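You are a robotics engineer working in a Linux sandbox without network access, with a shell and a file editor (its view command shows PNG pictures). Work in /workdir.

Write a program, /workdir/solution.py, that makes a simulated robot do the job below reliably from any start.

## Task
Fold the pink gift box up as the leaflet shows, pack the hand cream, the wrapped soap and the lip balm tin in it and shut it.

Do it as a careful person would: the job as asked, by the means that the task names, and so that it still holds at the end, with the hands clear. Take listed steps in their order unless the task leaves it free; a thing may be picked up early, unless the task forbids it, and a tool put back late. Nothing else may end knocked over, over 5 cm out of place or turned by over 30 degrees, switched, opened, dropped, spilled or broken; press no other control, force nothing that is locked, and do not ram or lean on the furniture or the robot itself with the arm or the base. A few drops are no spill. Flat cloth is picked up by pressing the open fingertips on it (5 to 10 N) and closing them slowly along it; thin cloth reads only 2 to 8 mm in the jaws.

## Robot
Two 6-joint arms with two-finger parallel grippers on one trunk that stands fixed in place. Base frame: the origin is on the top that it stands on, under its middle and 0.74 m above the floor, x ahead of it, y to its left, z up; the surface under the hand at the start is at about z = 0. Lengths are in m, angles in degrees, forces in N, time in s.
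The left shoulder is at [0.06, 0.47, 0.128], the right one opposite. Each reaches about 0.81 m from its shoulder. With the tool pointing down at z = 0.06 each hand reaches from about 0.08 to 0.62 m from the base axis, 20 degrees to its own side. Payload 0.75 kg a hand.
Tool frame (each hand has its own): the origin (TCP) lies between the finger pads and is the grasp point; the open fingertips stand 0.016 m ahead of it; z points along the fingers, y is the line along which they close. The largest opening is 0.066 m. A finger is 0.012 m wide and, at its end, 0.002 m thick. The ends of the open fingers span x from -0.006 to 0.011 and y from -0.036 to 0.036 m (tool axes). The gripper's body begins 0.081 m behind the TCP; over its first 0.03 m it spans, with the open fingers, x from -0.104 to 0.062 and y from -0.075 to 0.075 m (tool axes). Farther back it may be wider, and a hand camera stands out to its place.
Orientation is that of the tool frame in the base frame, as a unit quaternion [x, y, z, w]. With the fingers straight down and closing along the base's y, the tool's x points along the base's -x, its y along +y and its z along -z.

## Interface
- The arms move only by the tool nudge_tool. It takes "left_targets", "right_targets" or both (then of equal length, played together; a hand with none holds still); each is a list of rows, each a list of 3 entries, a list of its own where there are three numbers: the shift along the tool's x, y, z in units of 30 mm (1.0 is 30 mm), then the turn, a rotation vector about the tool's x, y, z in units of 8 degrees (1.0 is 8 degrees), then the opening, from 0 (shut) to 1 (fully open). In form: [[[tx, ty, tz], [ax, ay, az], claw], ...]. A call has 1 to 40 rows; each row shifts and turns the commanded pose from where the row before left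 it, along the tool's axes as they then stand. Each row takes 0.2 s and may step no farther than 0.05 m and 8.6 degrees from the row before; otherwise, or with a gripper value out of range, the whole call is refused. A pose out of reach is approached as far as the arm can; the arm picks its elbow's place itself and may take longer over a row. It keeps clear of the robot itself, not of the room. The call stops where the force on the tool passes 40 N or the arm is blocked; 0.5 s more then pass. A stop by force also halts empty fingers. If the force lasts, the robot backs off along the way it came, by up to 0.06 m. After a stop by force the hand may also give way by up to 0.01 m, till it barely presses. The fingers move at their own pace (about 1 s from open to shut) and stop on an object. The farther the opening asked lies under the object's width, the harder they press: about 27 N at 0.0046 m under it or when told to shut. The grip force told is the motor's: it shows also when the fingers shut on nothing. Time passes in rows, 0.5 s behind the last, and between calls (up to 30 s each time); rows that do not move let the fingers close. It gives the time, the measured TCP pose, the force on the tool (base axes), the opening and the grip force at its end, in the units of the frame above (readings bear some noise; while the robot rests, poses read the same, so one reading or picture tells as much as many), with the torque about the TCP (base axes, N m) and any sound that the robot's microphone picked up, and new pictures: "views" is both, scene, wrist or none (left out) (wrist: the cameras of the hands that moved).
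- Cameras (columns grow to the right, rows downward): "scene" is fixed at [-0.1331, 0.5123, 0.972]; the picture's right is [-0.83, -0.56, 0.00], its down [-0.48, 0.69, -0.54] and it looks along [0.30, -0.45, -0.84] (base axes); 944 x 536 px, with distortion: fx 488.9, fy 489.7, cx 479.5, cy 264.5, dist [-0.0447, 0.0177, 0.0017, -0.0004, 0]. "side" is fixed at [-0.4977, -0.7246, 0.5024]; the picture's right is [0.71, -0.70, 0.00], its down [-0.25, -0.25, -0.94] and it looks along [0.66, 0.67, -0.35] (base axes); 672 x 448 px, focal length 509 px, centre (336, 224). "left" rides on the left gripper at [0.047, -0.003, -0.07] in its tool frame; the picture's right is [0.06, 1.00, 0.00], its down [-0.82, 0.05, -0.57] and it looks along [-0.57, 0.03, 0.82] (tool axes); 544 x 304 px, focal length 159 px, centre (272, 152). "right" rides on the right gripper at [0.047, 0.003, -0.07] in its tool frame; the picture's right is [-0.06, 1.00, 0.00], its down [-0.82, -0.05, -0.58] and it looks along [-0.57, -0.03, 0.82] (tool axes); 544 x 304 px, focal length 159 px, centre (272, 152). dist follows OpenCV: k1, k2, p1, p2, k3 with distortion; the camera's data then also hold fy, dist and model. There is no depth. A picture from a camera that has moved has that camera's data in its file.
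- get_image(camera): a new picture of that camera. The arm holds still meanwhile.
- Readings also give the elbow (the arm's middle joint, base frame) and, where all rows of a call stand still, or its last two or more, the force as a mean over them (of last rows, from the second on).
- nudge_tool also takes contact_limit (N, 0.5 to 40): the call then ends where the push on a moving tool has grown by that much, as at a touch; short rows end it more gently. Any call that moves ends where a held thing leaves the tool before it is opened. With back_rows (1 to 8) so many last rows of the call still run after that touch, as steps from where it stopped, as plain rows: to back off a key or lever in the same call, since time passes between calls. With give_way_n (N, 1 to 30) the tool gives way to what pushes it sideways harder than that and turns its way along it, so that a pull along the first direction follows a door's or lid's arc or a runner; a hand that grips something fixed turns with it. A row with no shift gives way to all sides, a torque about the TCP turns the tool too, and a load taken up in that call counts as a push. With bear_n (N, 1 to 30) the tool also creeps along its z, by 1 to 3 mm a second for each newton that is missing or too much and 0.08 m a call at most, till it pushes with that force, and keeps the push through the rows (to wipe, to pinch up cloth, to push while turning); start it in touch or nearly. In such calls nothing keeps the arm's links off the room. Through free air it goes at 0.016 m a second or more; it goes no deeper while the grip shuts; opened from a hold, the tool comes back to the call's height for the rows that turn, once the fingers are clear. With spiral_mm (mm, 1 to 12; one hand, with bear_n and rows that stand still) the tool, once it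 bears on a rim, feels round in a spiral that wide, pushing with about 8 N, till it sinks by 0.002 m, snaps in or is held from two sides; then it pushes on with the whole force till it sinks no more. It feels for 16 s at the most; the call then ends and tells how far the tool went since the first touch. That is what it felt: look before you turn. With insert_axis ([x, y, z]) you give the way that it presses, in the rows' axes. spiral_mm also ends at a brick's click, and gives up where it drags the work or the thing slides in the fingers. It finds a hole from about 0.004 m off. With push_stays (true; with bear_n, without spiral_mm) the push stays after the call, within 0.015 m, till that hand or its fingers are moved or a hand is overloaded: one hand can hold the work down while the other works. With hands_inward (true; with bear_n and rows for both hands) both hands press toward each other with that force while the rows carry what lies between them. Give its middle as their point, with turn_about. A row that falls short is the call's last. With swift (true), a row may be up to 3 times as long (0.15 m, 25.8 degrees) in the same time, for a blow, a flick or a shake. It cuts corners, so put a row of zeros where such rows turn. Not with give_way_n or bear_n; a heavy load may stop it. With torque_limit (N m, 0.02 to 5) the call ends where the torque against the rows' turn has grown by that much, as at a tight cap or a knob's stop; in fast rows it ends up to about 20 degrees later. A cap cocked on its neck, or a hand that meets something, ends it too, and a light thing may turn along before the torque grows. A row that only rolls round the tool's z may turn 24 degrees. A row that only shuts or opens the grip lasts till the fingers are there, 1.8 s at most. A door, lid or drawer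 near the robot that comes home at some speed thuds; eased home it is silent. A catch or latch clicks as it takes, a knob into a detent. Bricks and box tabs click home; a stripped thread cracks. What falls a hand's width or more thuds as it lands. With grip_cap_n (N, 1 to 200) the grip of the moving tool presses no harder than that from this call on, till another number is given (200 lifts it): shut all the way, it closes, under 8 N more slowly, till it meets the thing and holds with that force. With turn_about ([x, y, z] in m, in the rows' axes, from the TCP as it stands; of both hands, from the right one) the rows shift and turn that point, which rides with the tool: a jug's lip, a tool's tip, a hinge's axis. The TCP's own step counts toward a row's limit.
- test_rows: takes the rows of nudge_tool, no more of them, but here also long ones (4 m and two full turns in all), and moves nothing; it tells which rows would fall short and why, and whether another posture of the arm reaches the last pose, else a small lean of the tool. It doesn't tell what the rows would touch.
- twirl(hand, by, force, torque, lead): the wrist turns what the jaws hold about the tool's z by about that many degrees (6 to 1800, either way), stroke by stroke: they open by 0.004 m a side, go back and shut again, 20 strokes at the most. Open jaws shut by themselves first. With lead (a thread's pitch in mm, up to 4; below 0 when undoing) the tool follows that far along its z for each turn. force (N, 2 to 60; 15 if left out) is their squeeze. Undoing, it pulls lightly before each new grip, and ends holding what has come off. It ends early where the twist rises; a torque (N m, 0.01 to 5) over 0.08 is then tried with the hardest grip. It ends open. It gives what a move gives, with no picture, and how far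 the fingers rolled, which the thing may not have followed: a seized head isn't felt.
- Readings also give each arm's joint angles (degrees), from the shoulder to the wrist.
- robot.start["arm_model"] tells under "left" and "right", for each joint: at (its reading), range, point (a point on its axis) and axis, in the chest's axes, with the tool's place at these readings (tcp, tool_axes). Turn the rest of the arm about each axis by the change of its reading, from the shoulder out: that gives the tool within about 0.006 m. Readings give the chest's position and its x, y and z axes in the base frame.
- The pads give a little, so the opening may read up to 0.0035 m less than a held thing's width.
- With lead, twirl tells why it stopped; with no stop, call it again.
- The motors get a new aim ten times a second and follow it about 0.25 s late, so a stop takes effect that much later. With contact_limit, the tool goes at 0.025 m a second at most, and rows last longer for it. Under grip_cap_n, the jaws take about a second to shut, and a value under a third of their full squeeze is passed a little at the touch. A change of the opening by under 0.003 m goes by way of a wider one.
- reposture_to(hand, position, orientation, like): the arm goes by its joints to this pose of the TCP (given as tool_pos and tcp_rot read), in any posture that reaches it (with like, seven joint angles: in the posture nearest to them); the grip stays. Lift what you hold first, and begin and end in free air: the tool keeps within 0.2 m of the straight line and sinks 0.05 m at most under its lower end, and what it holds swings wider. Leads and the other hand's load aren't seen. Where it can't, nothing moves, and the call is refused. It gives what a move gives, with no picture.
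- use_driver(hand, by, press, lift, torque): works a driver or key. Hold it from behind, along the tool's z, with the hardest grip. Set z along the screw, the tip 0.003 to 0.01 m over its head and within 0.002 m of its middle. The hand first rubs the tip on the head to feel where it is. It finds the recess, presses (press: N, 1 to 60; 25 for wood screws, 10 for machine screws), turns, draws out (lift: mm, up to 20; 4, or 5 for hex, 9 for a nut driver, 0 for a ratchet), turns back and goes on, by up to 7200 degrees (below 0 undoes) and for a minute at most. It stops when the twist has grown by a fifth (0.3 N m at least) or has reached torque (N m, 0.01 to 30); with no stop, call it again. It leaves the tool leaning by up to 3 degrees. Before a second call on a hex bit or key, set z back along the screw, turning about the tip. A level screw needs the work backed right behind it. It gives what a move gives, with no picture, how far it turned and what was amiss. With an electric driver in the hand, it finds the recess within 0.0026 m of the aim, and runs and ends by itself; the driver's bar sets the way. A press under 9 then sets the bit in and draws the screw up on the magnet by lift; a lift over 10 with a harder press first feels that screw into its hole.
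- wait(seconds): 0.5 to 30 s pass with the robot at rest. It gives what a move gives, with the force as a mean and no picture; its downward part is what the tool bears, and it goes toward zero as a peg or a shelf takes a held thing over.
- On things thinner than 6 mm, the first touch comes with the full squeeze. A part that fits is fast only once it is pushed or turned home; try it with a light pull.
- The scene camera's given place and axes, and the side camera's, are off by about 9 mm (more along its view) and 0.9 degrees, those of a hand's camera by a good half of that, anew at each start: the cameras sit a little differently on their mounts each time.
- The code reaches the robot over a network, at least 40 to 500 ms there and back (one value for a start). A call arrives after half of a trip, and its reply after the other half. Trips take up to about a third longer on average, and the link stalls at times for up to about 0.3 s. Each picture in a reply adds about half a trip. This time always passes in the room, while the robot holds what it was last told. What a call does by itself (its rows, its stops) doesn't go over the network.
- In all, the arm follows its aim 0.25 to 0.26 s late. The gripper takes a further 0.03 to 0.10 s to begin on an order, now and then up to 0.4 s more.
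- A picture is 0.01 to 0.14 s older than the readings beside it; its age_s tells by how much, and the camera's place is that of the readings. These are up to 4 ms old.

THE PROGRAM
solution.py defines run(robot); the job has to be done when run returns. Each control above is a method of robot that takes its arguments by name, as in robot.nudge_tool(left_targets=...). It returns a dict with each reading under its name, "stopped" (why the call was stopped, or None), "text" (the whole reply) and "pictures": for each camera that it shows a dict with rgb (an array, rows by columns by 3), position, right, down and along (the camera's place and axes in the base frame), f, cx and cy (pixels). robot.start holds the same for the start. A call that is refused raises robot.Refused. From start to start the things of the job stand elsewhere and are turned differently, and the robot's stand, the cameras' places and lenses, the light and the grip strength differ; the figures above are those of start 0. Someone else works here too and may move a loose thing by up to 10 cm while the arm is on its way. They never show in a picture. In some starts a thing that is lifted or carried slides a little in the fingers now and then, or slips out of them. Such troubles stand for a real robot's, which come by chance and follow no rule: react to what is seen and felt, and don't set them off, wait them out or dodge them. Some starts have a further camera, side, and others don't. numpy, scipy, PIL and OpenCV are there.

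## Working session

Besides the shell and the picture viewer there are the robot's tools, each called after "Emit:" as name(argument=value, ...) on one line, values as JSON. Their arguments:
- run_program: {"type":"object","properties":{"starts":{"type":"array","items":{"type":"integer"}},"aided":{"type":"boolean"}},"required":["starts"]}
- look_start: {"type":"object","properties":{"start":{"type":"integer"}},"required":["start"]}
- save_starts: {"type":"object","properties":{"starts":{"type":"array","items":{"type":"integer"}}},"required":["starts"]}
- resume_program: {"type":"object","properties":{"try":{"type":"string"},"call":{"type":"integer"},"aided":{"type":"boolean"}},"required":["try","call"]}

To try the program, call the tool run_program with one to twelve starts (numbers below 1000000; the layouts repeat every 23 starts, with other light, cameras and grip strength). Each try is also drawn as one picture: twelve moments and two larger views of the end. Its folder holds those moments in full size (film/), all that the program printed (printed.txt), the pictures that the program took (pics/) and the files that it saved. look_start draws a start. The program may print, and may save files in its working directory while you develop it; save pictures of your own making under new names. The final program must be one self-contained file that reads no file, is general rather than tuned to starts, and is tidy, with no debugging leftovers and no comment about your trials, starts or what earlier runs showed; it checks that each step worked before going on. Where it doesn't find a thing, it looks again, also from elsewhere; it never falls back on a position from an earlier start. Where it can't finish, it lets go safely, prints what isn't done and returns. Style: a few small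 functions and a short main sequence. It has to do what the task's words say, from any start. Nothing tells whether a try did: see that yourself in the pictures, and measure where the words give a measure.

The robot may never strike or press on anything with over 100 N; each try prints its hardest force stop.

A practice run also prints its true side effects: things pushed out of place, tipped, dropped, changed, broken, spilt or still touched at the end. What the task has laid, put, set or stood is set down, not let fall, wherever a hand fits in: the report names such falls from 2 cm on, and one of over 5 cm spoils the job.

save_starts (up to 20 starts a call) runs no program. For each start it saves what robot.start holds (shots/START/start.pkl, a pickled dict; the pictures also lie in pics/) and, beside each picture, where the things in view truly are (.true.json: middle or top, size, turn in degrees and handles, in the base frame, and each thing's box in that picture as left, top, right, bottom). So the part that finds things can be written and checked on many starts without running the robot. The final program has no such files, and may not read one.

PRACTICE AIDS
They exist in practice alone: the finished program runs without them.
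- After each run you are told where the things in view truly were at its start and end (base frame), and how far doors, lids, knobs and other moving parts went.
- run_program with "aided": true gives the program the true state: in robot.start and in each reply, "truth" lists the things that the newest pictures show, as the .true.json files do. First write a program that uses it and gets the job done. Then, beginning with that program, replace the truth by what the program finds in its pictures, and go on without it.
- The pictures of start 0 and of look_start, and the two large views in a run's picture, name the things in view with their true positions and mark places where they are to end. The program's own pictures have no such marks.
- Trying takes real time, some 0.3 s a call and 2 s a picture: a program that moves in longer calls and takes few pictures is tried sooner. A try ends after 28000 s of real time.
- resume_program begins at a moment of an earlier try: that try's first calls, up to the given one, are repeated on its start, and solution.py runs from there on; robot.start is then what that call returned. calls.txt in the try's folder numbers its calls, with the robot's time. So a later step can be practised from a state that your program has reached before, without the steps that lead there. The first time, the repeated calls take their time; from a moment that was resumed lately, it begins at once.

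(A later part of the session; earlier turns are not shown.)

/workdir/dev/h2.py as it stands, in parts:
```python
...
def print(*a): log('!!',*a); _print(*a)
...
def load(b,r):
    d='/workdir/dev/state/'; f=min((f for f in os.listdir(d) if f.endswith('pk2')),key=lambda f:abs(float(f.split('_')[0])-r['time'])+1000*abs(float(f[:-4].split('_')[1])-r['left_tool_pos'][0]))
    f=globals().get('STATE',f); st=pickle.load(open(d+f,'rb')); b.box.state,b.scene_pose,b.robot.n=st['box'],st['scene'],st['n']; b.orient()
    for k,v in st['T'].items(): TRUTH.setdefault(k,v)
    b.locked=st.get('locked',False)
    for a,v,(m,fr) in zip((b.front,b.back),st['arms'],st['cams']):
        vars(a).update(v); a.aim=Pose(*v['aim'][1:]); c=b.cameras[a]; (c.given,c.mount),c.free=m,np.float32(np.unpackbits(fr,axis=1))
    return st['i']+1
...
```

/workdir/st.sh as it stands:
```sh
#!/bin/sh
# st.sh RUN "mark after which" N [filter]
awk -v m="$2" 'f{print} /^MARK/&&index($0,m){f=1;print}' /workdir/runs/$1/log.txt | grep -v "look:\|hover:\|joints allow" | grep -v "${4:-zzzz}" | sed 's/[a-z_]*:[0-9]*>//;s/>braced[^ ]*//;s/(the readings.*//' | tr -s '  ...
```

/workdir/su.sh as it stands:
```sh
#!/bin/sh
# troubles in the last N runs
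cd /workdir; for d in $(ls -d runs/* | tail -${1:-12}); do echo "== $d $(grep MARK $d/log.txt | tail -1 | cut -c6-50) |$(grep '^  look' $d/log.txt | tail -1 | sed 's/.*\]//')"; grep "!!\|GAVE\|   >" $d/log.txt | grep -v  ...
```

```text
truly, parts that move: pink gift box lid flap turns from 90 (shut) to 0 (open) degrees: 0 at the start, 0 to 132.4 on the way, 86.6 at the end; pink gift box left lid wing turns from 90 (shut) to 0 (open) degrees: 0 at the start, 0 to 162.1 on the way, 96.4 at the end; pink gift box lid turns from 90 (shut) to 0 (open) degrees: 0 at the start, -1.2 to 93.5 on the way, 93.2 at the end; pink gift box right lid wing turns from 90 (shut) to 0 (open) degrees: 0 at the start, 0 to 159.6 on the way, 95.1 at the end; pink gift box left back ear turns from 90 (shut) to 0 (open) degrees: 0 at the start, -32.3 to 153.6 on the way, 89.9 at the end; pink gift box back wall turns from 90 (shut) to 0 (open) degrees: -0 at the start, -0.5 to 90.5 on the way, 87.6 at the end; pink gift box front wall turns from 90 (shut) to 0 (open) degrees: -0 at the start, -0.1 to 90 on the way, 89.5 at the end; pink gift box wall top turns from 90 (shut) to 0 (open) degrees: -0 at the start, -0.6 to 96.5 on the way, 81.7 at the end

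start 109: the program ran to its end; ended at 1121 s after 409 calls; force stops 0; side effects: none; picture: runs/087_start109/film.png
truly, at the start (base frame, m): pink gift box middle [0.218, -0.023, 0.002], turned -155.0 degrees; hand cream middle [0.241, 0.297, 0.019], turned -90.0 degrees; pink gift box inside top [0.219, -0.024, 0.003], turned -155.0 degrees; wrapped soap middle [0.168, 0.297, 0.019], turned -90.0 degrees; lip balm tin middle [0.092, 0.297, 0.019], turned -90.0 degrees; pink gift box lid flap middle [0.354, -0.314, 0.002], turned to 0.0 degrees (shut 90.0, open 0.0); pink gift box lid middle [0.311, -0.221, 0.002], turned to 0.0 degrees (shut 90.0, open 0.0); pink gift box right lid wing middle [0.225, -0.265, 0.002], turned to 0.0 degrees (shut 90.0, open 0.0); pink gift box left lid wing middle [0.4, -0.183, 0.002], turned to 0.0 degrees (shut 90.0, open 0.0); gift goods board middle [0.166, 0.297, 0.005], turned -90.0 degrees; pink gift box back wall middle [0.266, -0.124, 0.002], turned to -0.0 degrees (shut 90.0, open 0.0); pink gift box right back ear middle [0.169, -0.169, 0.002], turned to 0.0 degrees (shut 90.0, open 0.0); pink gift box left front ear middle [0.267, 0.125, 0.002], turned to -0.0 degrees (shut 90.0, open 0.0); pink gift box left back ear middle [0.362, -0.079, 0.002], turned to 0.0 degrees (shut 90.0, open 0.0)
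truly, at the end (base frame, m): pink gift box middle [0.178, -0.012, 0.002], turned 179.0 degrees; hand cream middle [0.174, -0.051, 0.013], turned 0.0 degrees; pink gift box inside top [0.178, -0.014, 0.003], turned 179.0 degrees; wrapped soap middle [0.201, 0.013, 0.013], turned 88.0 degrees; lip balm tin middle [0.149, 0.009, 0.013], turned 0.0 degrees; gift goods board middle [0.166, 0.297, 0.005], turned -90.0 degrees; pink gift box left back ear middle [0.229, -0.097, 0.027], turned to 89.7 degrees (shut 90.0, open 0.0); pink gift box left front ear middle [0.232, 0.07, 0.027], turned to 89.6 degrees (shut 90.0, open 0.0); pink gift box back wall middle [0.176, -0.1, 0.027], turned to 87.5 degrees (shut 90.0, open 0.0); pink gift box wall top middle [0.18, 0.071, 0.053], turned to 87.2 degrees (shut 90.0, open 0.0); pink gift box front wall middle [0.18, 0.074, 0.027], turned to 89.4 degrees (shut 90.0, open 0.0); pink gift box lid flap middle [0.18, 0.063, 0.034], turned to 88.0 degrees (shut 90.0, open 0.0); pink gift box inner wall middle [0.18, 0.067, 0.028], turned to 92.0 degrees (shut 90.0, open 0.0); pink gift box right back ear middle [0.123, -0.094, 0.027], turned to 90.0 degrees (shut 90.0, open 0.0); pink gift box left lid wing middle [0.253, -0.018, 0.034], turned to 94.8 degrees (shut 90.0, open 0.0); pink gift box right front ear middle [0.128, 0.072, 0.027], turned to 89.6 degrees (shut 90.0, open 0.0)
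truly, parts that move: pink gift box lid flap turns from 90 (shut) to 0 (open) degrees: 0 at the start, 0 to 132.9 on the way, 88 at the end; pink gift box lid turns from 90 (shut) to 0 (open) degrees: 0 at the start, -1.2 to 93.5 on the way, 91.6 at the end; pink gift box right lid wing turns from 90 (shut) to 0 (open) degrees: 0 at the start, 0 to 154.9 on the way, 92.3 at the end; pink gift box left lid wing turns from 90 (shut) to 0 (open) degrees: 0 at the start, 0 to 159.5 on the way, 94.8 at the end; pink gift box back wall turns from 90 (shut) to 0 (open) degrees: -0 at the start, -0.5 to 90.5 on the way, 87.5 at the end; pink gift box right back ear turns from 90 (shut) to 0 (open) degrees: 0 at the start, -69.8 to 153.4 on the way, 90 at the end; pink gift box left front ear turns from 90 (shut) to 0 (open) degrees: -0 at the start, -36.7 to 152.6 on the way, 89.6 at the end; pink gift box left back ear turns from 90 (shut) to 0 (open) degrees: 0 at the start, -36.6 to 152.9 on the way, 89.7 at the end
Trying to fold up the near side: the fingers slip off the right side

start 110: the program ran to its end; ended at 888 s after 370 calls; force stops 0; side effects: none; picture: runs/087_start110/film.png
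truly, at the start (base frame, m): pink gift box middle [0.157, 0.016, 0.002], turned 12.0 degrees; hand cream middle [0.062, -0.272, 0.019], turned 74.0 degrees; pink gift box inside top [0.157, 0.018, 0.003], turned 12.0 degrees; wrapped soap middle [0.132, -0.292, 0.019], turned 74.0 degrees; lip balm tin middle [0.205, -0.313, 0.019], turned 74.0 degrees; pink gift box right lid wing middle [0.207, 0.254, 0.002], turned to 0.0 degrees (shut 90.0, open 0.0); pink gift box lid flap middle [0.092, 0.331, 0.002], turned to 0.0 degrees (shut 90.0, open 0.0); gift goods board middle [0.134, -0.293, 0.005], turned 74.0 degrees; pink gift box right back ear middle [0.239, 0.147, 0.002], turned to 0.0 degrees (shut 90.0, open 0.0); pink gift box lid middle [0.113, 0.231, 0.002], turned to 0.0 degrees (shut 90.0, open 0.0)
truly, at the end (base frame, m): pink gift box middle [0.177, 0.009, 0.002], turned 1.0 degrees; hand cream middle [0.173, 0.047, 0.013], turned -2.0 degrees; pink gift box inside top [0.177, 0.01, 0.003], turned 1.0 degrees; wrapped soap middle [0.201, -0.017, 0.013], turned -89.0 degrees; lip balm tin middle [0.145, -0.013, 0.013], turned -16.0 degrees; gift goods board middle [0.134, -0.293, 0.005], turned 74.0 degrees; pink gift box right back ear middle [0.229, 0.093, 0.027], turned to 89.8 degrees (shut 90.0, open 0.0); pink gift box right front ear middle [0.231, -0.074, 0.027], turned to 89.6 degrees (shut 90.0, open 0.0); pink gift box back wall middle [0.175, 0.096, 0.027], turned to 87.6 degrees (shut 90.0, open 0.0); pink gift box wall top middle [0.179, -0.075, 0.053], turned to 81.7 degrees (shut 90.0, open 0.0); pink gift box front wall middle [0.179, -0.078, 0.027], turned to 89.5 degrees (shut 90.0, open 0.0); pink gift box inner wall middle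 [0.178, -0.071, 0.028], turned to 97.4 degrees (shut 90.0, open 0.0); pink gift box lid flap middle [0.178, -0.067, 0.033], turned to 87.7 degrees (shut 90.0, open 0.0); pink gift box left back ear middle [0.123, 0.091, 0.027], turned to 90.0 degrees (shut 90.0, open 0.0); pink gift box right lid wing middle [0.252, 0.014, 0.033], turned to 96.9 degrees (shut 90.0, open 0.0); pink gift box left front ear middle [0.126, -0.076, 0.027], turned to 89.6 degrees (shut 90.0, open 0.0)
truly, parts that move: pink gift box right lid wing turns from 90 (shut) to 0 (open) degrees: 0 at the start, 0 to 163 on the way, 96.9 at the end; pink gift box lid flap turns from 90 (shut) to 0 (open) degrees: 0 at the start, 0 to 133 on the way, 87.7 at the end; pink gift box right back ear turns from 90 (shut) to 0 (open) degrees: 0 at the start, -33 to 153 on the way, 89.8 at the end; pink gift box lid turns from 90 (shut) to 0 (open) degrees: 0 at the start, -1.2 to 92 on the way, 92 at the end; pink gift box front wall turns from 90 (shut) to 0 (open) degrees: -0 at the start, -0.1 to 90.3 on the way, 89.5 at the end; pink gift box wall top turns from 90 (shut) to 0 (open) degrees: -0 at the start, -0 to 96.7 on the way, 81.7 at the end; pink gift box inner wall turns from 90 (shut) to 0 (open) degrees: -0 at the start, -0.2 to 109.5 on the way, 97.4 at the end; pink gift box right front ear turns from 90 (shut) to 0 (open) degrees: -0 at the start, -33.1 to 153.5 on the way, 89.6 at the end

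start 111: the program ran to its end; ended at 936 s after 397 calls; force stops 0; side effects: none; picture: runs/087_start111/film.png
truly, at the start (base frame, m): pink gift box middle [0.234, -0.102, 0.002], turned 178.0 degrees; hand cream middle [0.241, 0.304, 0.019], turned -83.0 degrees; pink gift box inside top [0.234, -0.104, 0.003], turned 178.0 degrees; wrapped soap middle [0.169, 0.295, 0.019], turned -83.0 degrees; lip balm tin middle [0.094, 0.286, 0.019], turned -83.0 degrees; pink gift box front wall middle [0.238, 0.01, 0.002], turned to -0.0 degrees (shut 90.0, open 0.0); pink gift box left front ear middle [0.345, 0.007, 0.002], turned to -0.0 degrees (shut 90.0, open 0.0); pink gift box wall top middle [0.239, 0.039, 0.002], turned to -0.0 degrees (shut 90.0, open 0.0); pink gift box inner wall middle [0.24, 0.067, 0.002], turned to -0.0 degrees (shut 90.0, open 0.0); pink gift box left side middle [0.342, -0.105, 0.002], turned to -0.0 degrees (shut 90.0, open 0.0); gift box leaflet middle [0.493, -0.079, 0.133], turned -78.0 degrees; pink gift box right front ear middle [0.131, 0.014, 0.002], turned to -0.0 degrees (shut 90.0, open 0.0); pink gift box right side middle [0.127, -0.099, 0.002], turned to -0.0 degrees (shut 90.0, open 0.0); pink gift box left back ear middle [0.338, -0.217, 0.002], turned to 0.0 degrees (shut 90.0, open 0.0); pink gift box back wall middle [0.231, -0.214, 0.002], turned to -0.0 degrees (shut 90.0, open 0.0); pink gift box right back ear middle [0.124, -0.211, 0.002], turned to 0.0 degrees (shut 90.0, open 0.0)
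truly, at the end (base frame, m): pink gift box middle [0.178, -0.007, 0.002], turned 180.0 degrees; hand cream middle [0.172, -0.047, 0.013], turned 2.0 degrees; pink gift box inside top [0.178, -0.009, 0.003], turned 180.0 degrees; wrapped soap middle [0.2, 0.013, 0.013], turned 90.0 degrees; lip balm tin middle [0.146, 0.012, 0.013], turned 23.0 degrees; gift goods board middle [0.167, 0.295, 0.005], turned -83.0 degrees; pink gift box left back ear middle [0.231, -0.091, 0.027], turned to 89.4 degrees (shut 90.0, open 0.0); gift box leaflet middle [0.493, -0.079, 0.133], turned -78.0 degrees; pink gift box left front ear middle [0.231, 0.076, 0.027], turned to 89.6 degrees (shut 90.0, open 0.0); pink gift box back wall middle [0.178, -0.095, 0.027], turned to 87.6 degrees (shut 90.0, open 0.0); pink gift box wall top middle [0.179, 0.077, 0.053], turned to 85.8 degrees (shut 90.0, open 0.0); pink gift box front wall middle [0.179, 0.08, 0.027], turned to 89.5 degrees (shut 90.0, open 0.0); pink gift box inner wall middle [0.179, 0.073, 0.028], turned to 93.4 degrees (shut 90.0, open 0.0); pink gift box lid flap middle [0.179, 0.068, 0.031], turned to 87.1 degrees (shut 90.0, open 0.0); pink gift box right back ear middle [0.125, -0.09, 0.027], turned to 89.6 degrees (shut 90.0, open 0.0); pink gift box left lid wing middle [0.253, -0.011, 0.033], turned to 96.5 degrees (shut 90.0, open 0.0)
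truly, parts that move: pink gift box front wall turns from 90 (shut) to 0 (open) degrees: -0 at the start, -0.1 to 89.9 on the way, 89.5 at the end; pink gift box left front ear turns from 90 (shut) to 0 (open) degrees: -0 at the start, -31.7 to 150.6 on the way, 89.6 at the end; pink gift box wall top turns from 90 (shut) to 0 (open) degrees: -0 at the start, -0 to 96.7 on the way, 85.8 at the end; pink gift box inner wall turns from 90 (shut) to 0 (open) degrees: -0 at the start, -1 to 109.4 on the way, 93.4 at the end; pink gift box left side turns from 90 (shut) to 0 (open) degrees: -0 at the start, -0 to 147.7 on the way, 89.6 at the end; pink gift box right front ear turns from 90 (shut) to 0 (open) degrees: -0 at the start, -61.1 to 151.6 on the way, 89.6 at the end; pink gift box right side turns from 90 (shut) to 0 (open) degrees: -0 at the start, -0 to 155.5 on the way, 89.7 at the end; pink gift box left back ear turns from 90 (shut) to 0 (open) degrees: 0 at the start, -31.6 to 151.8 on the way, 89.4 at the end
Trying to pack the lip balm: it is not in the hand
```

```bash
cd /workdir; ./su.sh 12; python dev/prystat.py 087 "x" | tr -s ' '
```

```text
== runs/087_start100 take the hands away call 360 t 847.5 real 133 | BW 86/88 L 92/92 F 78/87 RS 94/90
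== runs/087_start101 take the hands away call 417 t 968.6 real 150 | BW 92/88 L 85/93 F 79/87
!! Trying to fold up the far side: the fingers slip off the left side
!! Trying to fold up the near side: the fingers slip off the right side
== runs/087_start102 take the hands away call 390 t 937.2 real 150 | BW 87/88 L 92/92 F 77/87 RS 94/90
== runs/087_start103 take the hands away call 380 t 1055.9 real 16 | BW 88/88 L 100/92 F 82/88 LS 94/90 RS 87/90
== runs/087_start104 take the hands away call 396 t 964.7 real 156 | BW 88/88 L 89/92 F 79/87 LS 93/90
!! Trying to fold up the near side: the fingers slip off the left side
== runs/087_start105 take the hands away call 425 t 982.3 real 150 | BW 91/88 L 90/92 F 78/87 RS 94/90
!! Trying to fold up the far side: the fingers slip off the left side
 > 80 stopped in row 7 (right hand): the force on the tool passed its limit at 42 N 
!! Trying to fold up the far side: stopped in row 7 (right hand): the force on the tool passed its limit at 42 N 
== runs/087_start106 take the hands away call 612 t 1154.6 real 17 | BW 83/88 L 95/93 F 75/87 LS 86/90 RS 95/90
 > 346 stopped in row 10 (left hand): the held thing left the tool; the commanded pose is now the measured one
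!! Trying to pack the lip balm: it is not in the hand
 > 379 stopped in row 8 (left hand): the held thing left the tool; the commanded pose is now the measured one
!! Trying to pack the lip balm: it is not in the hand
 > 413 stopped in row 11 (left hand): the force on the tool passed its limit at 45 N 
!! Trying to pack the lip balm: stopped in row 11 (left hand): the force on the tool passed its limit at 45 N 
!! Trying to pack the lip balm: the fingers don't get down beside it
== runs/087_start107 take the hands away call 387 t 1086.4 real 16 | BW 89/88 L 90/92 F 81/88 RS 95/90
 > 298 stopped in row 13 (left hand): the held thing left the tool; the commanded pose is now the measured one
!! Trying to pack the soap: it is not in the hand
== runs/087_start108 take the hands away call 365 t 876.7 real 139 | BW 84/88 L 95/93 F 77/87 RS 94/90
== runs/087_start109 take the hands away call 409 t 1120.6 real 16 | BW 89/88 L 89/92 F 77/88 RS 94/90
!! Trying to fold up the near side: the fingers slip off the right side
== runs/087_start110 take the hands away call 370 t 887.8 real 143 | BW 90/88 L 89/92 F 75/88 LS 95/90
== runs/087_start111 take the hands away call 397 t 936.4 real 151 | BW 85/88 L 92/93 F 94/87 LW 124/96
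 > 335 stopped in row 10 (left hand): the held thing left the tool; the commanded pose is now the measured one
!! Trying to pack the lip balm: it is not in the hand
x
far side 12 slips of 22
near side 15 slips of 21
near wing 2 slips of 14
far wing 0 slips of 12
```

```bash
cd /workdir && cp -r src dev/src_087; python dev/prystat.py 087 "near side,far side,near wing" | tr -s ' ' | awk '/^087/{print $1,$11,$12,$13,$(NF-1)} !/^087/{print}' | paste -sd'|' | fold -w 2000; ls dev/*.png *.png 2>/dev/null | grep -i leaf; ls dev | head -80 | tr '\n' ' '
```

```text
near side|087:100 [-2.1 0.7 0.8] 47|087:105 [0.1 1.3 1.8] 48|087:106 [-2.1 2.2 0.8] 47|087:107 [-1.8 1.5 0.3] 46|087:108 [-2.3 0.9 1.3] 49|087:111 [-2.5 1.1 0.3] 46|087:101 [-10.4 2.6 -0.2] 16|087:101 [-9.3 3 -2.8] 66|087:101 [-11.2 5.6 -5.3] 71|087:102 [-13.5 2.5 -2.6] 14|087:102 3] [-8.7 1 66|087:103 [-13.2 3.4 -0.2] 15|087:103 [-9 3.2 -2.5] 66|087:104 [-13 3.1 -0.7] 16|087:104 [-9.7 2.4 -2.2] 67|087:104 10] [-10.3 2.9 70|087:109 [-13.5 2.6 -0.7] 16|087:109 [-10.1 1.9 -2.1] 67|087:109 11 10] [-11.4 70|087:110 [-13.3 3.3 -1.8] 14|087:110 4] [-8.8 2.7 64|far side|087:100 [-2.6 3.8 1.6] 48|087:102 [-3.3 4 0.4] 48|087:103 [-5.6 3 -1.3] 51|087:104 [-3.1 3.7 1 48|087:106 [-5.9 4.6 -0.5] 52|087:107 [-3 4 1] 47|087:108 -1] [-8 3.9 54|087:109 [-5.5 2.2 -0.2] 51|087:110 [-7.2 2.2 1 54|087:111 [-6.4 2.9 -0.6] 53|087:101 [-16 1.6 -3.2] 15|087:101 [-10.1 3.2 -4.3] 63|087:101 [-13.4 3.2 -7.8] 70|087:103 [-19.1 3.9 -9.1] 5|087:105 -1] [-18.4 2 12|087:105 [-9.2 4.1 -3.7] 58|087:105 [-15.4 5 -8.5] 71|087:106 [-19.2 2.1 -8.6] 5|087:108 [-18.6 1.6 -8.4] 6|087:109 [-17.6 0.1 -8.2] 4|087:110 [-18.4 1.7 -6.8] 4|087:111 [-17.7 1.7 -8.3] 5|near wing|087:100 [-1.3 1.4 0.2] 46|087:101 [-2.6 1.9 -2.1] 52|087:102 [-0.4 1.3 -1 44|087:103 -2]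 [-0.3 2.9 44|087:104 [-1.6 0.5 -0.2] 45|087:105 [-1.1 2.2 0.6] 46|087:106 [-1.5 1.2 -0.6] 44|087:107 [-0.5 2.6 -1.5] 43|087:108 [0.1 1.7 0.2] 46|087:109 [-1.1 2.1 -0.2] 45|087:110 [-3 1.8 0.7] 47|087:111 [-2.7 1 -1.2] 48|087:101 [-10.2 2.9 -3.1] 7|087:111 [-10.4 3.5 -3.2] 4|far side 12 slips of 22|near side 15 slips of 21|near wing 2 slips of 14|far wing 0 slips of 12
L.py an1.py an2.py an3.py an4.py col.py e1.py e1_full.py e2.py e3.py e4.py e5.py e6.py ed.py g1.py g2.py g3.py h.py h2.py j0.py j0_good.py j0_old.py kin0.py lay.py lay2.py lib0.py lib1.py mean.npy outline.py plot.py prystat.py src_064 src_065 src_068 src_073 src_080 src_087 state t1.py t2.py t3.py t4.py vis0.py x.py 
```

```bash
cd /workdir && W=170 ./st.sh 087_start105 "find the box" 60 "anchor\|travel" | tail -32
```

```text
!! Trying to fold up the far side: stopped in row 7 (right hand): the force on the tool passed its limit at 42 N 
 . 81 back_off:827 F[ -18 -113 7] e[0.4 0.2 0.3] w9.9 f[0 0 2] 
 . 82 back_off:828 F[ -20 -128 67] e[-1.1 2. 8. ] w9.9 f[ 0 0 -1] 
 . 84 back_off:827 B[ 12 165 6] e[ 0.3 -0.2 -0. ] w9.9 f[-1 0 1] 
 . 85 back_off:828 B[ 13 181 66] e[-0.5 0.4 1.3] w9.9 f[ 0 -2 -2] 
 look 92 2 err [ 1.4 -2. 0. ] 
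 . 95 bring:819>slide:796 F[ 0 -110 30] e[-0.1 -1. -0.6] w0.0 f[ 1 0 -3] B[ 0 170 30] e[-0.1 -0.8 0.2] w0.0 f[ 0 0 -2] box[166, -71, 2, 179, 0]
 look 101 2 err [ 1.3 -2.2 0.1] 
 . 103 pin:778>hold:729 F[ 5 22 6] e[ 2.2 -1.7 2.1] w0.0 f[-3 12 21] 
 look 105 1 err [ 1.9 -2.3 0. ] 
 . 107 stand_up:932>reach_behind:915 B[-108 64 16] e[ 0.2 -0.9 0.8] w65.6 f[ 0 -1 2] 
 . 108 stand_up:933>overfold:920 B[-37 64 33] e[-3.6 -0.4 4.9] w28.7 f[-9 2 18] LBE=-17 LFE=-17 LS=144
 . 109 stand_up:933>overfold:922 LBE=-38 LFE=-38 LS=149 box[165, -67, 1, 179, 0]
 . 110 stand_up:933>overfold:923 B[-75 64 97] e[ 1.2 -0.5 -0.5] w54.5 f[ 0 -1 -3] LBE=-18 LFE=-18 LS=89
 look 116 2 err [ 1.4 -2.1 -0.2] LS 88/89
MARK fold up the far side call 116 t 210.4 real 314
 . 119 bring:819>slide:796 F[ 0 -110 30] e[ 1.1 -0.3 1. ] w0.0 f[-1 0 -2] B[ 0 170 30] e[ 0.5 -0.6 -0.1] w0.1 f[-1 0 -3] box[198, -53, 2, 179, 0]
 look 125 2 err [ 2. -1.7 0.2] 
 . 127 pin:778>hold:729 F[-45 42 6] e[ 0.3 -2. 2.6] w0.0 f[-4 13 22] box[198, -51, 2, 179, 0]
 look 129 1 err [ 2.2 -1.9 0.1] 
 . 131 stand_up:930><genexpr>:930>pry:897 B[142 64 1] e[-0.6 1.8 2. ] w0.0 f[ 0 5 20] 
 . 132 stand_up:930><genexpr>:930>pry:899 F[-45 44 6] e[ 1. -3.9 2.4] w0.0 f[-11 1 25] B[134 64 3] e[3.8 1.9 0.3] w0.0 f[18 5 0] box[198, -49, 2, 179, 0]
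 . 133 stand_up:930><genexpr>:930>pry:900 F[-45 44 6] e[ 0.4 -4.4 2.3] w0.0 f[-11 3 27] B[120 64 40] e[0.1 1.3 1.8] w0.0 f[12 1 4] RS=48
 . 134 stand_up:930><genexpr>:930>pry:902 F[-45 44 6] e[ 0.3 -4.4 2.6] w0.0 f[ 0 -2 18] B[141 64 33] e[-1.6 0.6 1. ] w0.0 f[0 0 1] RS=21
 . 136 stand_up:932>reach_behind:915 B[108 64 16] e[-0.7 -0.8 1.4] w65.5 f[0 0 2] 
 . 137 stand_up:933>overfold:920 B[35 64 29] e[ 7.2 -0.4 7.3] w29.0 f[13 6 21] RBE=-26 RFE=-26 RS=147
 . 138 stand_up:933>overfold:922 RBE=-73 RFE=-73 RS=159
 . 139 stand_up:933>overfold:923 B[75 64 97] e[-0.3 0.5 -0.5] w55.4 f[ 0 -1 -2] RBE=-41 RFE=-41 RS=95
 look 145 2 err [ 1.9 -2.2 -0.5] RS 94/95 RFE 1/-41
MARK fold up the near side call 145 t 280.6 real 385
 . 147 pin:778>hold:729 F[ 0 -110 6] e[-0.8 0.4 3. ] w0.0 f[-2 5 18] 
 look 149 1 err [ 2.4 -2.3 -0.5] RFE 1/-41
```

```bash
cd /workdir && grep -B12 "  > 80 " runs/087_start105/log.txt | grep -v "anchor\|look:" | tr -s ' ' | cut -c1-200; grep -h "slide:796" runs/08[057]_*/log.txt | wc -l; grep -h -A1 "slide:796" runs/0[678]*/log.txt | grep "  >" | cut -c1-120 | sort | uniq -c | head; ls start0 start0/pics
```

```text
 . 70 back_off:828 B[-137 77 92] e[ 0.5 2. -0.2] w9.9 f[ 0 0 -3] 
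 . 72 raise_side:946>bring:814>survey:767>hover:723 F[ 0 -158 170] e[ 1.4 -0.3 3.3] w66.2 f[ 1 -3 -1] B[-17 221 170] e[ 0.7 -1.6 -1.1] w66.1 f[-2 -3 -1] 
 look 77 2 err [ 1.5 -1.5 0.4] LS 31/33
 . 78 raise_side:946>bring:819>slide:789>travel:714 F[ 0 -110 25] e[-2. -1.5 1. ] w0.0 f[0 1 0] 
 . 79 raise_side:946>bring:819>slide:789>travel:714 B[ 0 170 25] e[ 2.2 -0.6 -0. ] w0.0 f[1 0 1] 
 . 80 raise_side:946>bring:819>slide:796 F[ 0 -110 30] e[-18.5 -3.3 -23.4] w0.0 f[ 1 -1 4] B[ 0 170 30] e[ 12. -4.6 -23.7] w0.1 f[0 0 1] 
 > 80 stopped in row 7 (right hand): the force on the tool passed its limit at 42 N (the readings are from after the stop); the commanded pose is now the measured one
90
      1    > 446 stopped in row 12 (right hand): the force on the tool passed its limit at 40 N (the readings are from after the
      1    > 80 stopped in row 7 (right hand): the force on the tool passed its limit at 42 N (the readings are from after the s
start0:
pics

start0/pics:
000_left.json
000_left.png
000_right.json
000_right.png
000_scene.json
000_scene.png
000_side.json
000_side.png
```

```bash
cd /workdir && grep -h "pry:900" runs/087_start10[1-5]/log.txt | grep "S=[67]" | sed 's/.*B\[/B[/' | tr -s ' ' | head -5; W=150 ./st.sh 087_start106 "pack the soap" 400 "anchor\|travel\|back_off\|  look\|approach" | grep "tin\|soap\|cream\|!!\|find\|tow\|   >\| > " | sed 's/pack:[0-9]*>//' | head -48
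```

```text
B[-120 64 39] e[10.1 3.2 -4.3] w0.1 f[-9 -2 2] LS=63
B[-120 64 38] e[13.4 3.2 -7.8] w0.1 f[-7 -3 -2] LS=70
B[120 64 38] e[-9.3 3. -2.8] w0.2 f[ 4 -3 -3] RS=66
B[120 64 38] e[-11.2 5.6 -5.3] w0.2 f[ 3 1 -4] RS=71
B[120 64 39] e[-8.7 1. -1.9] w0.0 f[ 5 -2 -2] RS=66
MARK pack the soap call 327 t 754.6 real 1155
 find gold False
 find gold False
 find gold False
 find gold True [ 62. 286. 90. 9.] err [-3.2 -0.6]
 find gold True [ 62. 284. 90. 9.] err [-2.6 -3.1]
 . 344 pick:1154 F[ 120 -293 16] e[ 0.6 0.7 -0.2] w51.3 f[ 0 1 10] tin[67, 287, 18, -102, 0]
 . 345 pick:1155 F[ 120 -293 42] e[-0.8 0.9 -0.4] w51.3 f[ 0 1 -2] tin[68, 287, 45, -102, 0]
 . 346 pack:1177 F[ 31 -135 72] e[ 52.7 -92.2 -19.5] w0.2 f[-1 2 -1] tin[88, 253, 19, -86, 0]
 > 346 stopped in row 10 (left hand): the held thing left the tool; the commanded pose is now the measured one
!! Trying to pack the lip balm: it is not in the hand
 find gold False
 find gold False
 find gold False
 find gold True [ 86. 251. 90. 9.] err [-2.3 -2. ]
 find gold True [ 85. 250. 90. 9.] err [-3. -3.]
 . 378 pick:1155 F[ 96 -260 42] e[0.1 0.7 0.8] w51.2 f[ 0 0 -3] tin[89, 252, 45, -86, 0]
 . 379 pack:1177 F[ 31 -135 72] e[ 41. -78.7 -20.9] w0.2 f[0 3 0] tin[98, 245, 19, -77, 0]
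 > 379 stopped in row 8 (left hand): the held thing left the tool; the commanded pose is now the measured one
!! Trying to pack the lip balm: it is not in the hand
 find gold False
 find gold False
 find gold False
 find gold True [ 95. 243. 90. 9.] err [-2.7 -2. ]
 find gold True [ 95. 242. 90. 9.] err [-3.2 -3.3]
 . 410 pick:1154 F[ 87 -251 16] e[-0.4 -0.3 0.7] w51.2 f[1 0 6] tin[100, 245, 18, -78, 0]
 . 411 pick:1155 F[ 87 -251 42] e[-1.7 1.1 -0.2] w51.9 f[ 0 0 -2] tin[101, 243, 43, -78, 0]
 . 412 pack:1177 F[ 31 -135 72] e[ 0.2 -0. -0.5] w50.6 f[ 1 -3 0] tin[155, 127, 60, 9, 1]
 . 413 pack:1177 F[ 31 -22 28] e[ -5.8 -51.8 38.6] w50.6 f[-2 2 0] F=82 L=-9 box[196, -47, 2, -178, 0] cream[193, -81, 13, 3, 0] soap[220, -20, 13, 92
 > 413 stopped in row 11 (left hand): the force on the tool passed its limit at 45 N 
!! Trying to pack the lip balm: stopped in row 11 (left hand): the force on the tool passed its limit at 45 N 
 . 428 bring:819>tow:809 F[ 0 -85 80] e[ 0.6 0.7 -0.7] w29.8 f[ 1 1 -2] box[188, -12, 2, 180, 0] cream[183, -46, 13, 1, 0] soap[212, 14, 13, 90, 0] ti
 find gold True [151. 104. 90. 2.] err [-2.2 0.8]
 find gold True [151. 100. 90. 2.] err [-1.8 -2.5]
 . 446 pick:1152 F[ 27 -114 38] e[-0.9 2.2 -1.4] w63.2 f[ 0 1 -2] box[188, -14, 2, 180, 0] cream[183, -48, 13, 1, 0] soap[212, 12, 13, 90, 0]
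!! Trying to pack the lip balm: the fingers don't get down beside it
 find gold True [151. 103. 90. 2.] err [-2.2 0.5]
 find gold True [151. 100. 90. 2.] err [-1.7 -2.7]
 . 477 pick:1152 F[ 30 -117 38] e[ 1.8 0.8 -1. ] w59.7 f[-1 0 -2] box[188, -16, 2, -180, 0] soap[212, 10, 13, 91, 0]
 . 481 pick:1152 F[ 27 -117 38] e[ 1.6 1.4 -0.1] w63.5 f[1 1 0] box[189, -20, 2, -180, 0] cream[184, -53, 13, 1, 0] soap[213, 7, 13, 91, 0]
!! Trying to pack the lip balm: the fingers don't get down beside it
 find gold True [151. 103. 90. 2.] err [-2.3 0.2]
 find gold True [151. 100. 90. 2.] err [-1.6 -3. ]
 . 527 pick:1152 F[ 28 -123 38] e[ 1.3 -1.7 -0.8] w60.4 f[ 0 0 -2] box[189, -22, 2, -180, 0] soap[213, 5, 13, 91, 0]
 . 539 pick:1152 F[ 31 -123 38] e[0.7 0.1 0.9] w65.5 f[ 1 1 -1] box[190, -24, 2, -180, 0] cream[185, -57, 13, 1, 0] soap[214, 3, 13, 91, 0]
!! Trying to pack the lip balm: the fingers don't get down beside it
 find gold True [151. 103. 90. 2.] err [-2.8 0.1]
 find gold True [152. 100. 90. 2.] err [-2.1 -2.6]
```

```bash
cd /workdir && ls; ls /tmp/*.png 2>/dev/null | head -50 | tr '\n' ' '; ls runs | head -4; ls runs/001*/pics runs/002*/pics 2>/dev/null | grep png | tr '\n' ' '
```

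```text
__pycache__
dev
dry.py
dry2.py
leaf.py
lg.sh
ll.sh
lst.py
lst2.py
m0.png
m1.png
mk.sh
mont.py
pics
runs
shots
sm.sh
solution.py
src
st.sh
start0
su.sh
t.png
003_start3
004_start5
005_start5
005_start8
```

```bash
cd /workdir && cat leaf.py | head -30; ls pics | head; ls shots | tr '\n' ' '; python - <<'EOF'
import json,glob,numpy as np
for f in sorted(glob.glob('shots/*/pics/*.true.json')):
    d=json.load(open(f)); d=d if isinstance(d,list) else d.get('things',d)
    for t in d:
        if 'leaflet' in t['name']:
            b=t.get('box') or t.get('picture_box') or [v for k,v in t.items() if 'box' in k][0]
            a=(b[2]-b[0])*(b[3]-b[1])
            if a>30000: print(f,b,a)
EOF
```

```text
import cv2,numpy as np
# super-resolve the leaflet from many starts
ref=cv2.imread('shots/13/pics/000_scene.png')
cv2.imwrite('t.png',cv2.resize(ref[50:330,170:490],None,fx=4,fy=4,interpolation=cv2.INTER_CUBIC))
0 1 10 11 12 13 14 15 16 17 18 19 2 20 21 22 3 4 5 6 7 8 9 shots/0/pics/000_scene.true.json [273, 93, 474, 319] 45426
shots/10/pics/000_right.true.json [374, 41, 544, 290] 42330
shots/10/pics/000_scene.true.json [312, 21, 525, 273] 53676
shots/10/pics/000_side.true.json [385, 92, 642, 352] 66820
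shots/15/pics/000_right.true.json [369, 6, 544, 253] 43225
shots/15/pics/000_scene.true.json [495, 119, 746, 371] 63252
shots/16/pics/000_scene.true.json [343, 93, 533, 302] 39710
shots/16/pics/000_side.true.json [344, 105, 570, 352] 55822
shots/17/pics/000_left.true.json [0, 118, 201, 277] 31959
shots/17/pics/000_right.true.json [154, 138, 397, 304] 40338
shots/17/pics/000_scene.true.json [520, 77, 812, 364] 83804
shots/19/pics/000_right.true.json [110, 118, 410, 304] 55800
shots/19/pics/000_scene.true.json [394, 17, 630, 265] 58528
shots/19/pics/000_side.true.json [397, 84, 659, 321] 62094
shots/2/pics/000_left.true.json [0, 82, 236, 266] 43424
shots/2/pics/000_scene.true.json [449, 150, 636, 349] 37213
shots/2/pics/000_side.true.json [414, 82, 538, 327] 30380
shots/20/pics/000_right.true.json [74, 97, 425, 304] 72657
shots/20/pics/000_scene.true.json [300, 65, 559, 301] 61124
shots/20/pics/000_side.true.json [382, 79, 609, 322] 55161
shots/21/pics/000_left.true.json [0, 59, 169, 268] 35321
shots/21/pics/000_right.true.json [389, 39, 544, 289] 38750
shots/21/pics/000_scene.true.json [290, 84, 491, 290] 41406
shots/21/pics/000_side.true.json [382, 81, 595, 314] 49629
shots/22/pics/000_left.true.json [0, 118, 239, 304] 44454
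shots/22/pics/000_right.true.json [178, 129, 428, 304] 43750
shots/22/pics/000_scene.true.json [531, 58, 773, 272] 51788
shots/22/pics/000_side.true.json [72, 69, 334, 275] 53972
shots/4/pics/000_right.true.json [371, 73, 544, 264] 33043
shots/4/pics/000_scene.true.json [393, 6, 620, 251] 55615
shots/4/pics/000_side.true.json [343, 147, 536, 312] 31845
shots/5/pics/000_right.true.json [144, 134, 450, 304] 52020
shots/5/pics/000_scene.true.json [152, -13, 433, 285] 83738
shots/5/pics/000_side.true.json [462, 78, 672, 313] 49350
shots/6/pics/000_left.true.json [0, 27, 172, 262] 40420
shots/6/pics/000_right.true.json [126, 104, 456, 304] 66000
shots/6/pics/000_scene.true.json [487, 85, 690, 297] 43036
shots/6/pics/000_side.true.json [396, 31, 624, 316] 64980
shots/7/pics/000_left.true.json [22, 101, 266, 281] 43920
shots/7/pics/000_right.true.json [181, 141, 454, 304] 44499
shots/7/pics/000_scene.true.json [527, 52, 724, 248] 38612
shots/8/pics/000_left.true.json [0, 88, 246, 252] 40344
shots/8/pics/000_scene.true.json [306, 53, 497, 253] 38200
shots/9/pics/000_right.true.json [90, 111, 408, 304] 61374
shots/9/pics/000_scene.true.json [518, 192, 706, 456] 49632
shots/9/pics/000_side.true.json [288, 0, 524, 135] 31860
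```

```bash
cd /workdir && python - <<'EOF'
import cv2,numpy as np
a=cv2.imread('shots/17/pics/000_scene.png')[77:364,520:812]; b=cv2.imread('shots/10/pics/000_side.png')[80:367,385:642]
cv2.imwrite('t.png',cv2.resize(np.hstack([a,b]),None,fx=3,fy=3,interpolation=cv2.INTER_CUBIC))
EOF
```

```text
(no output)
```

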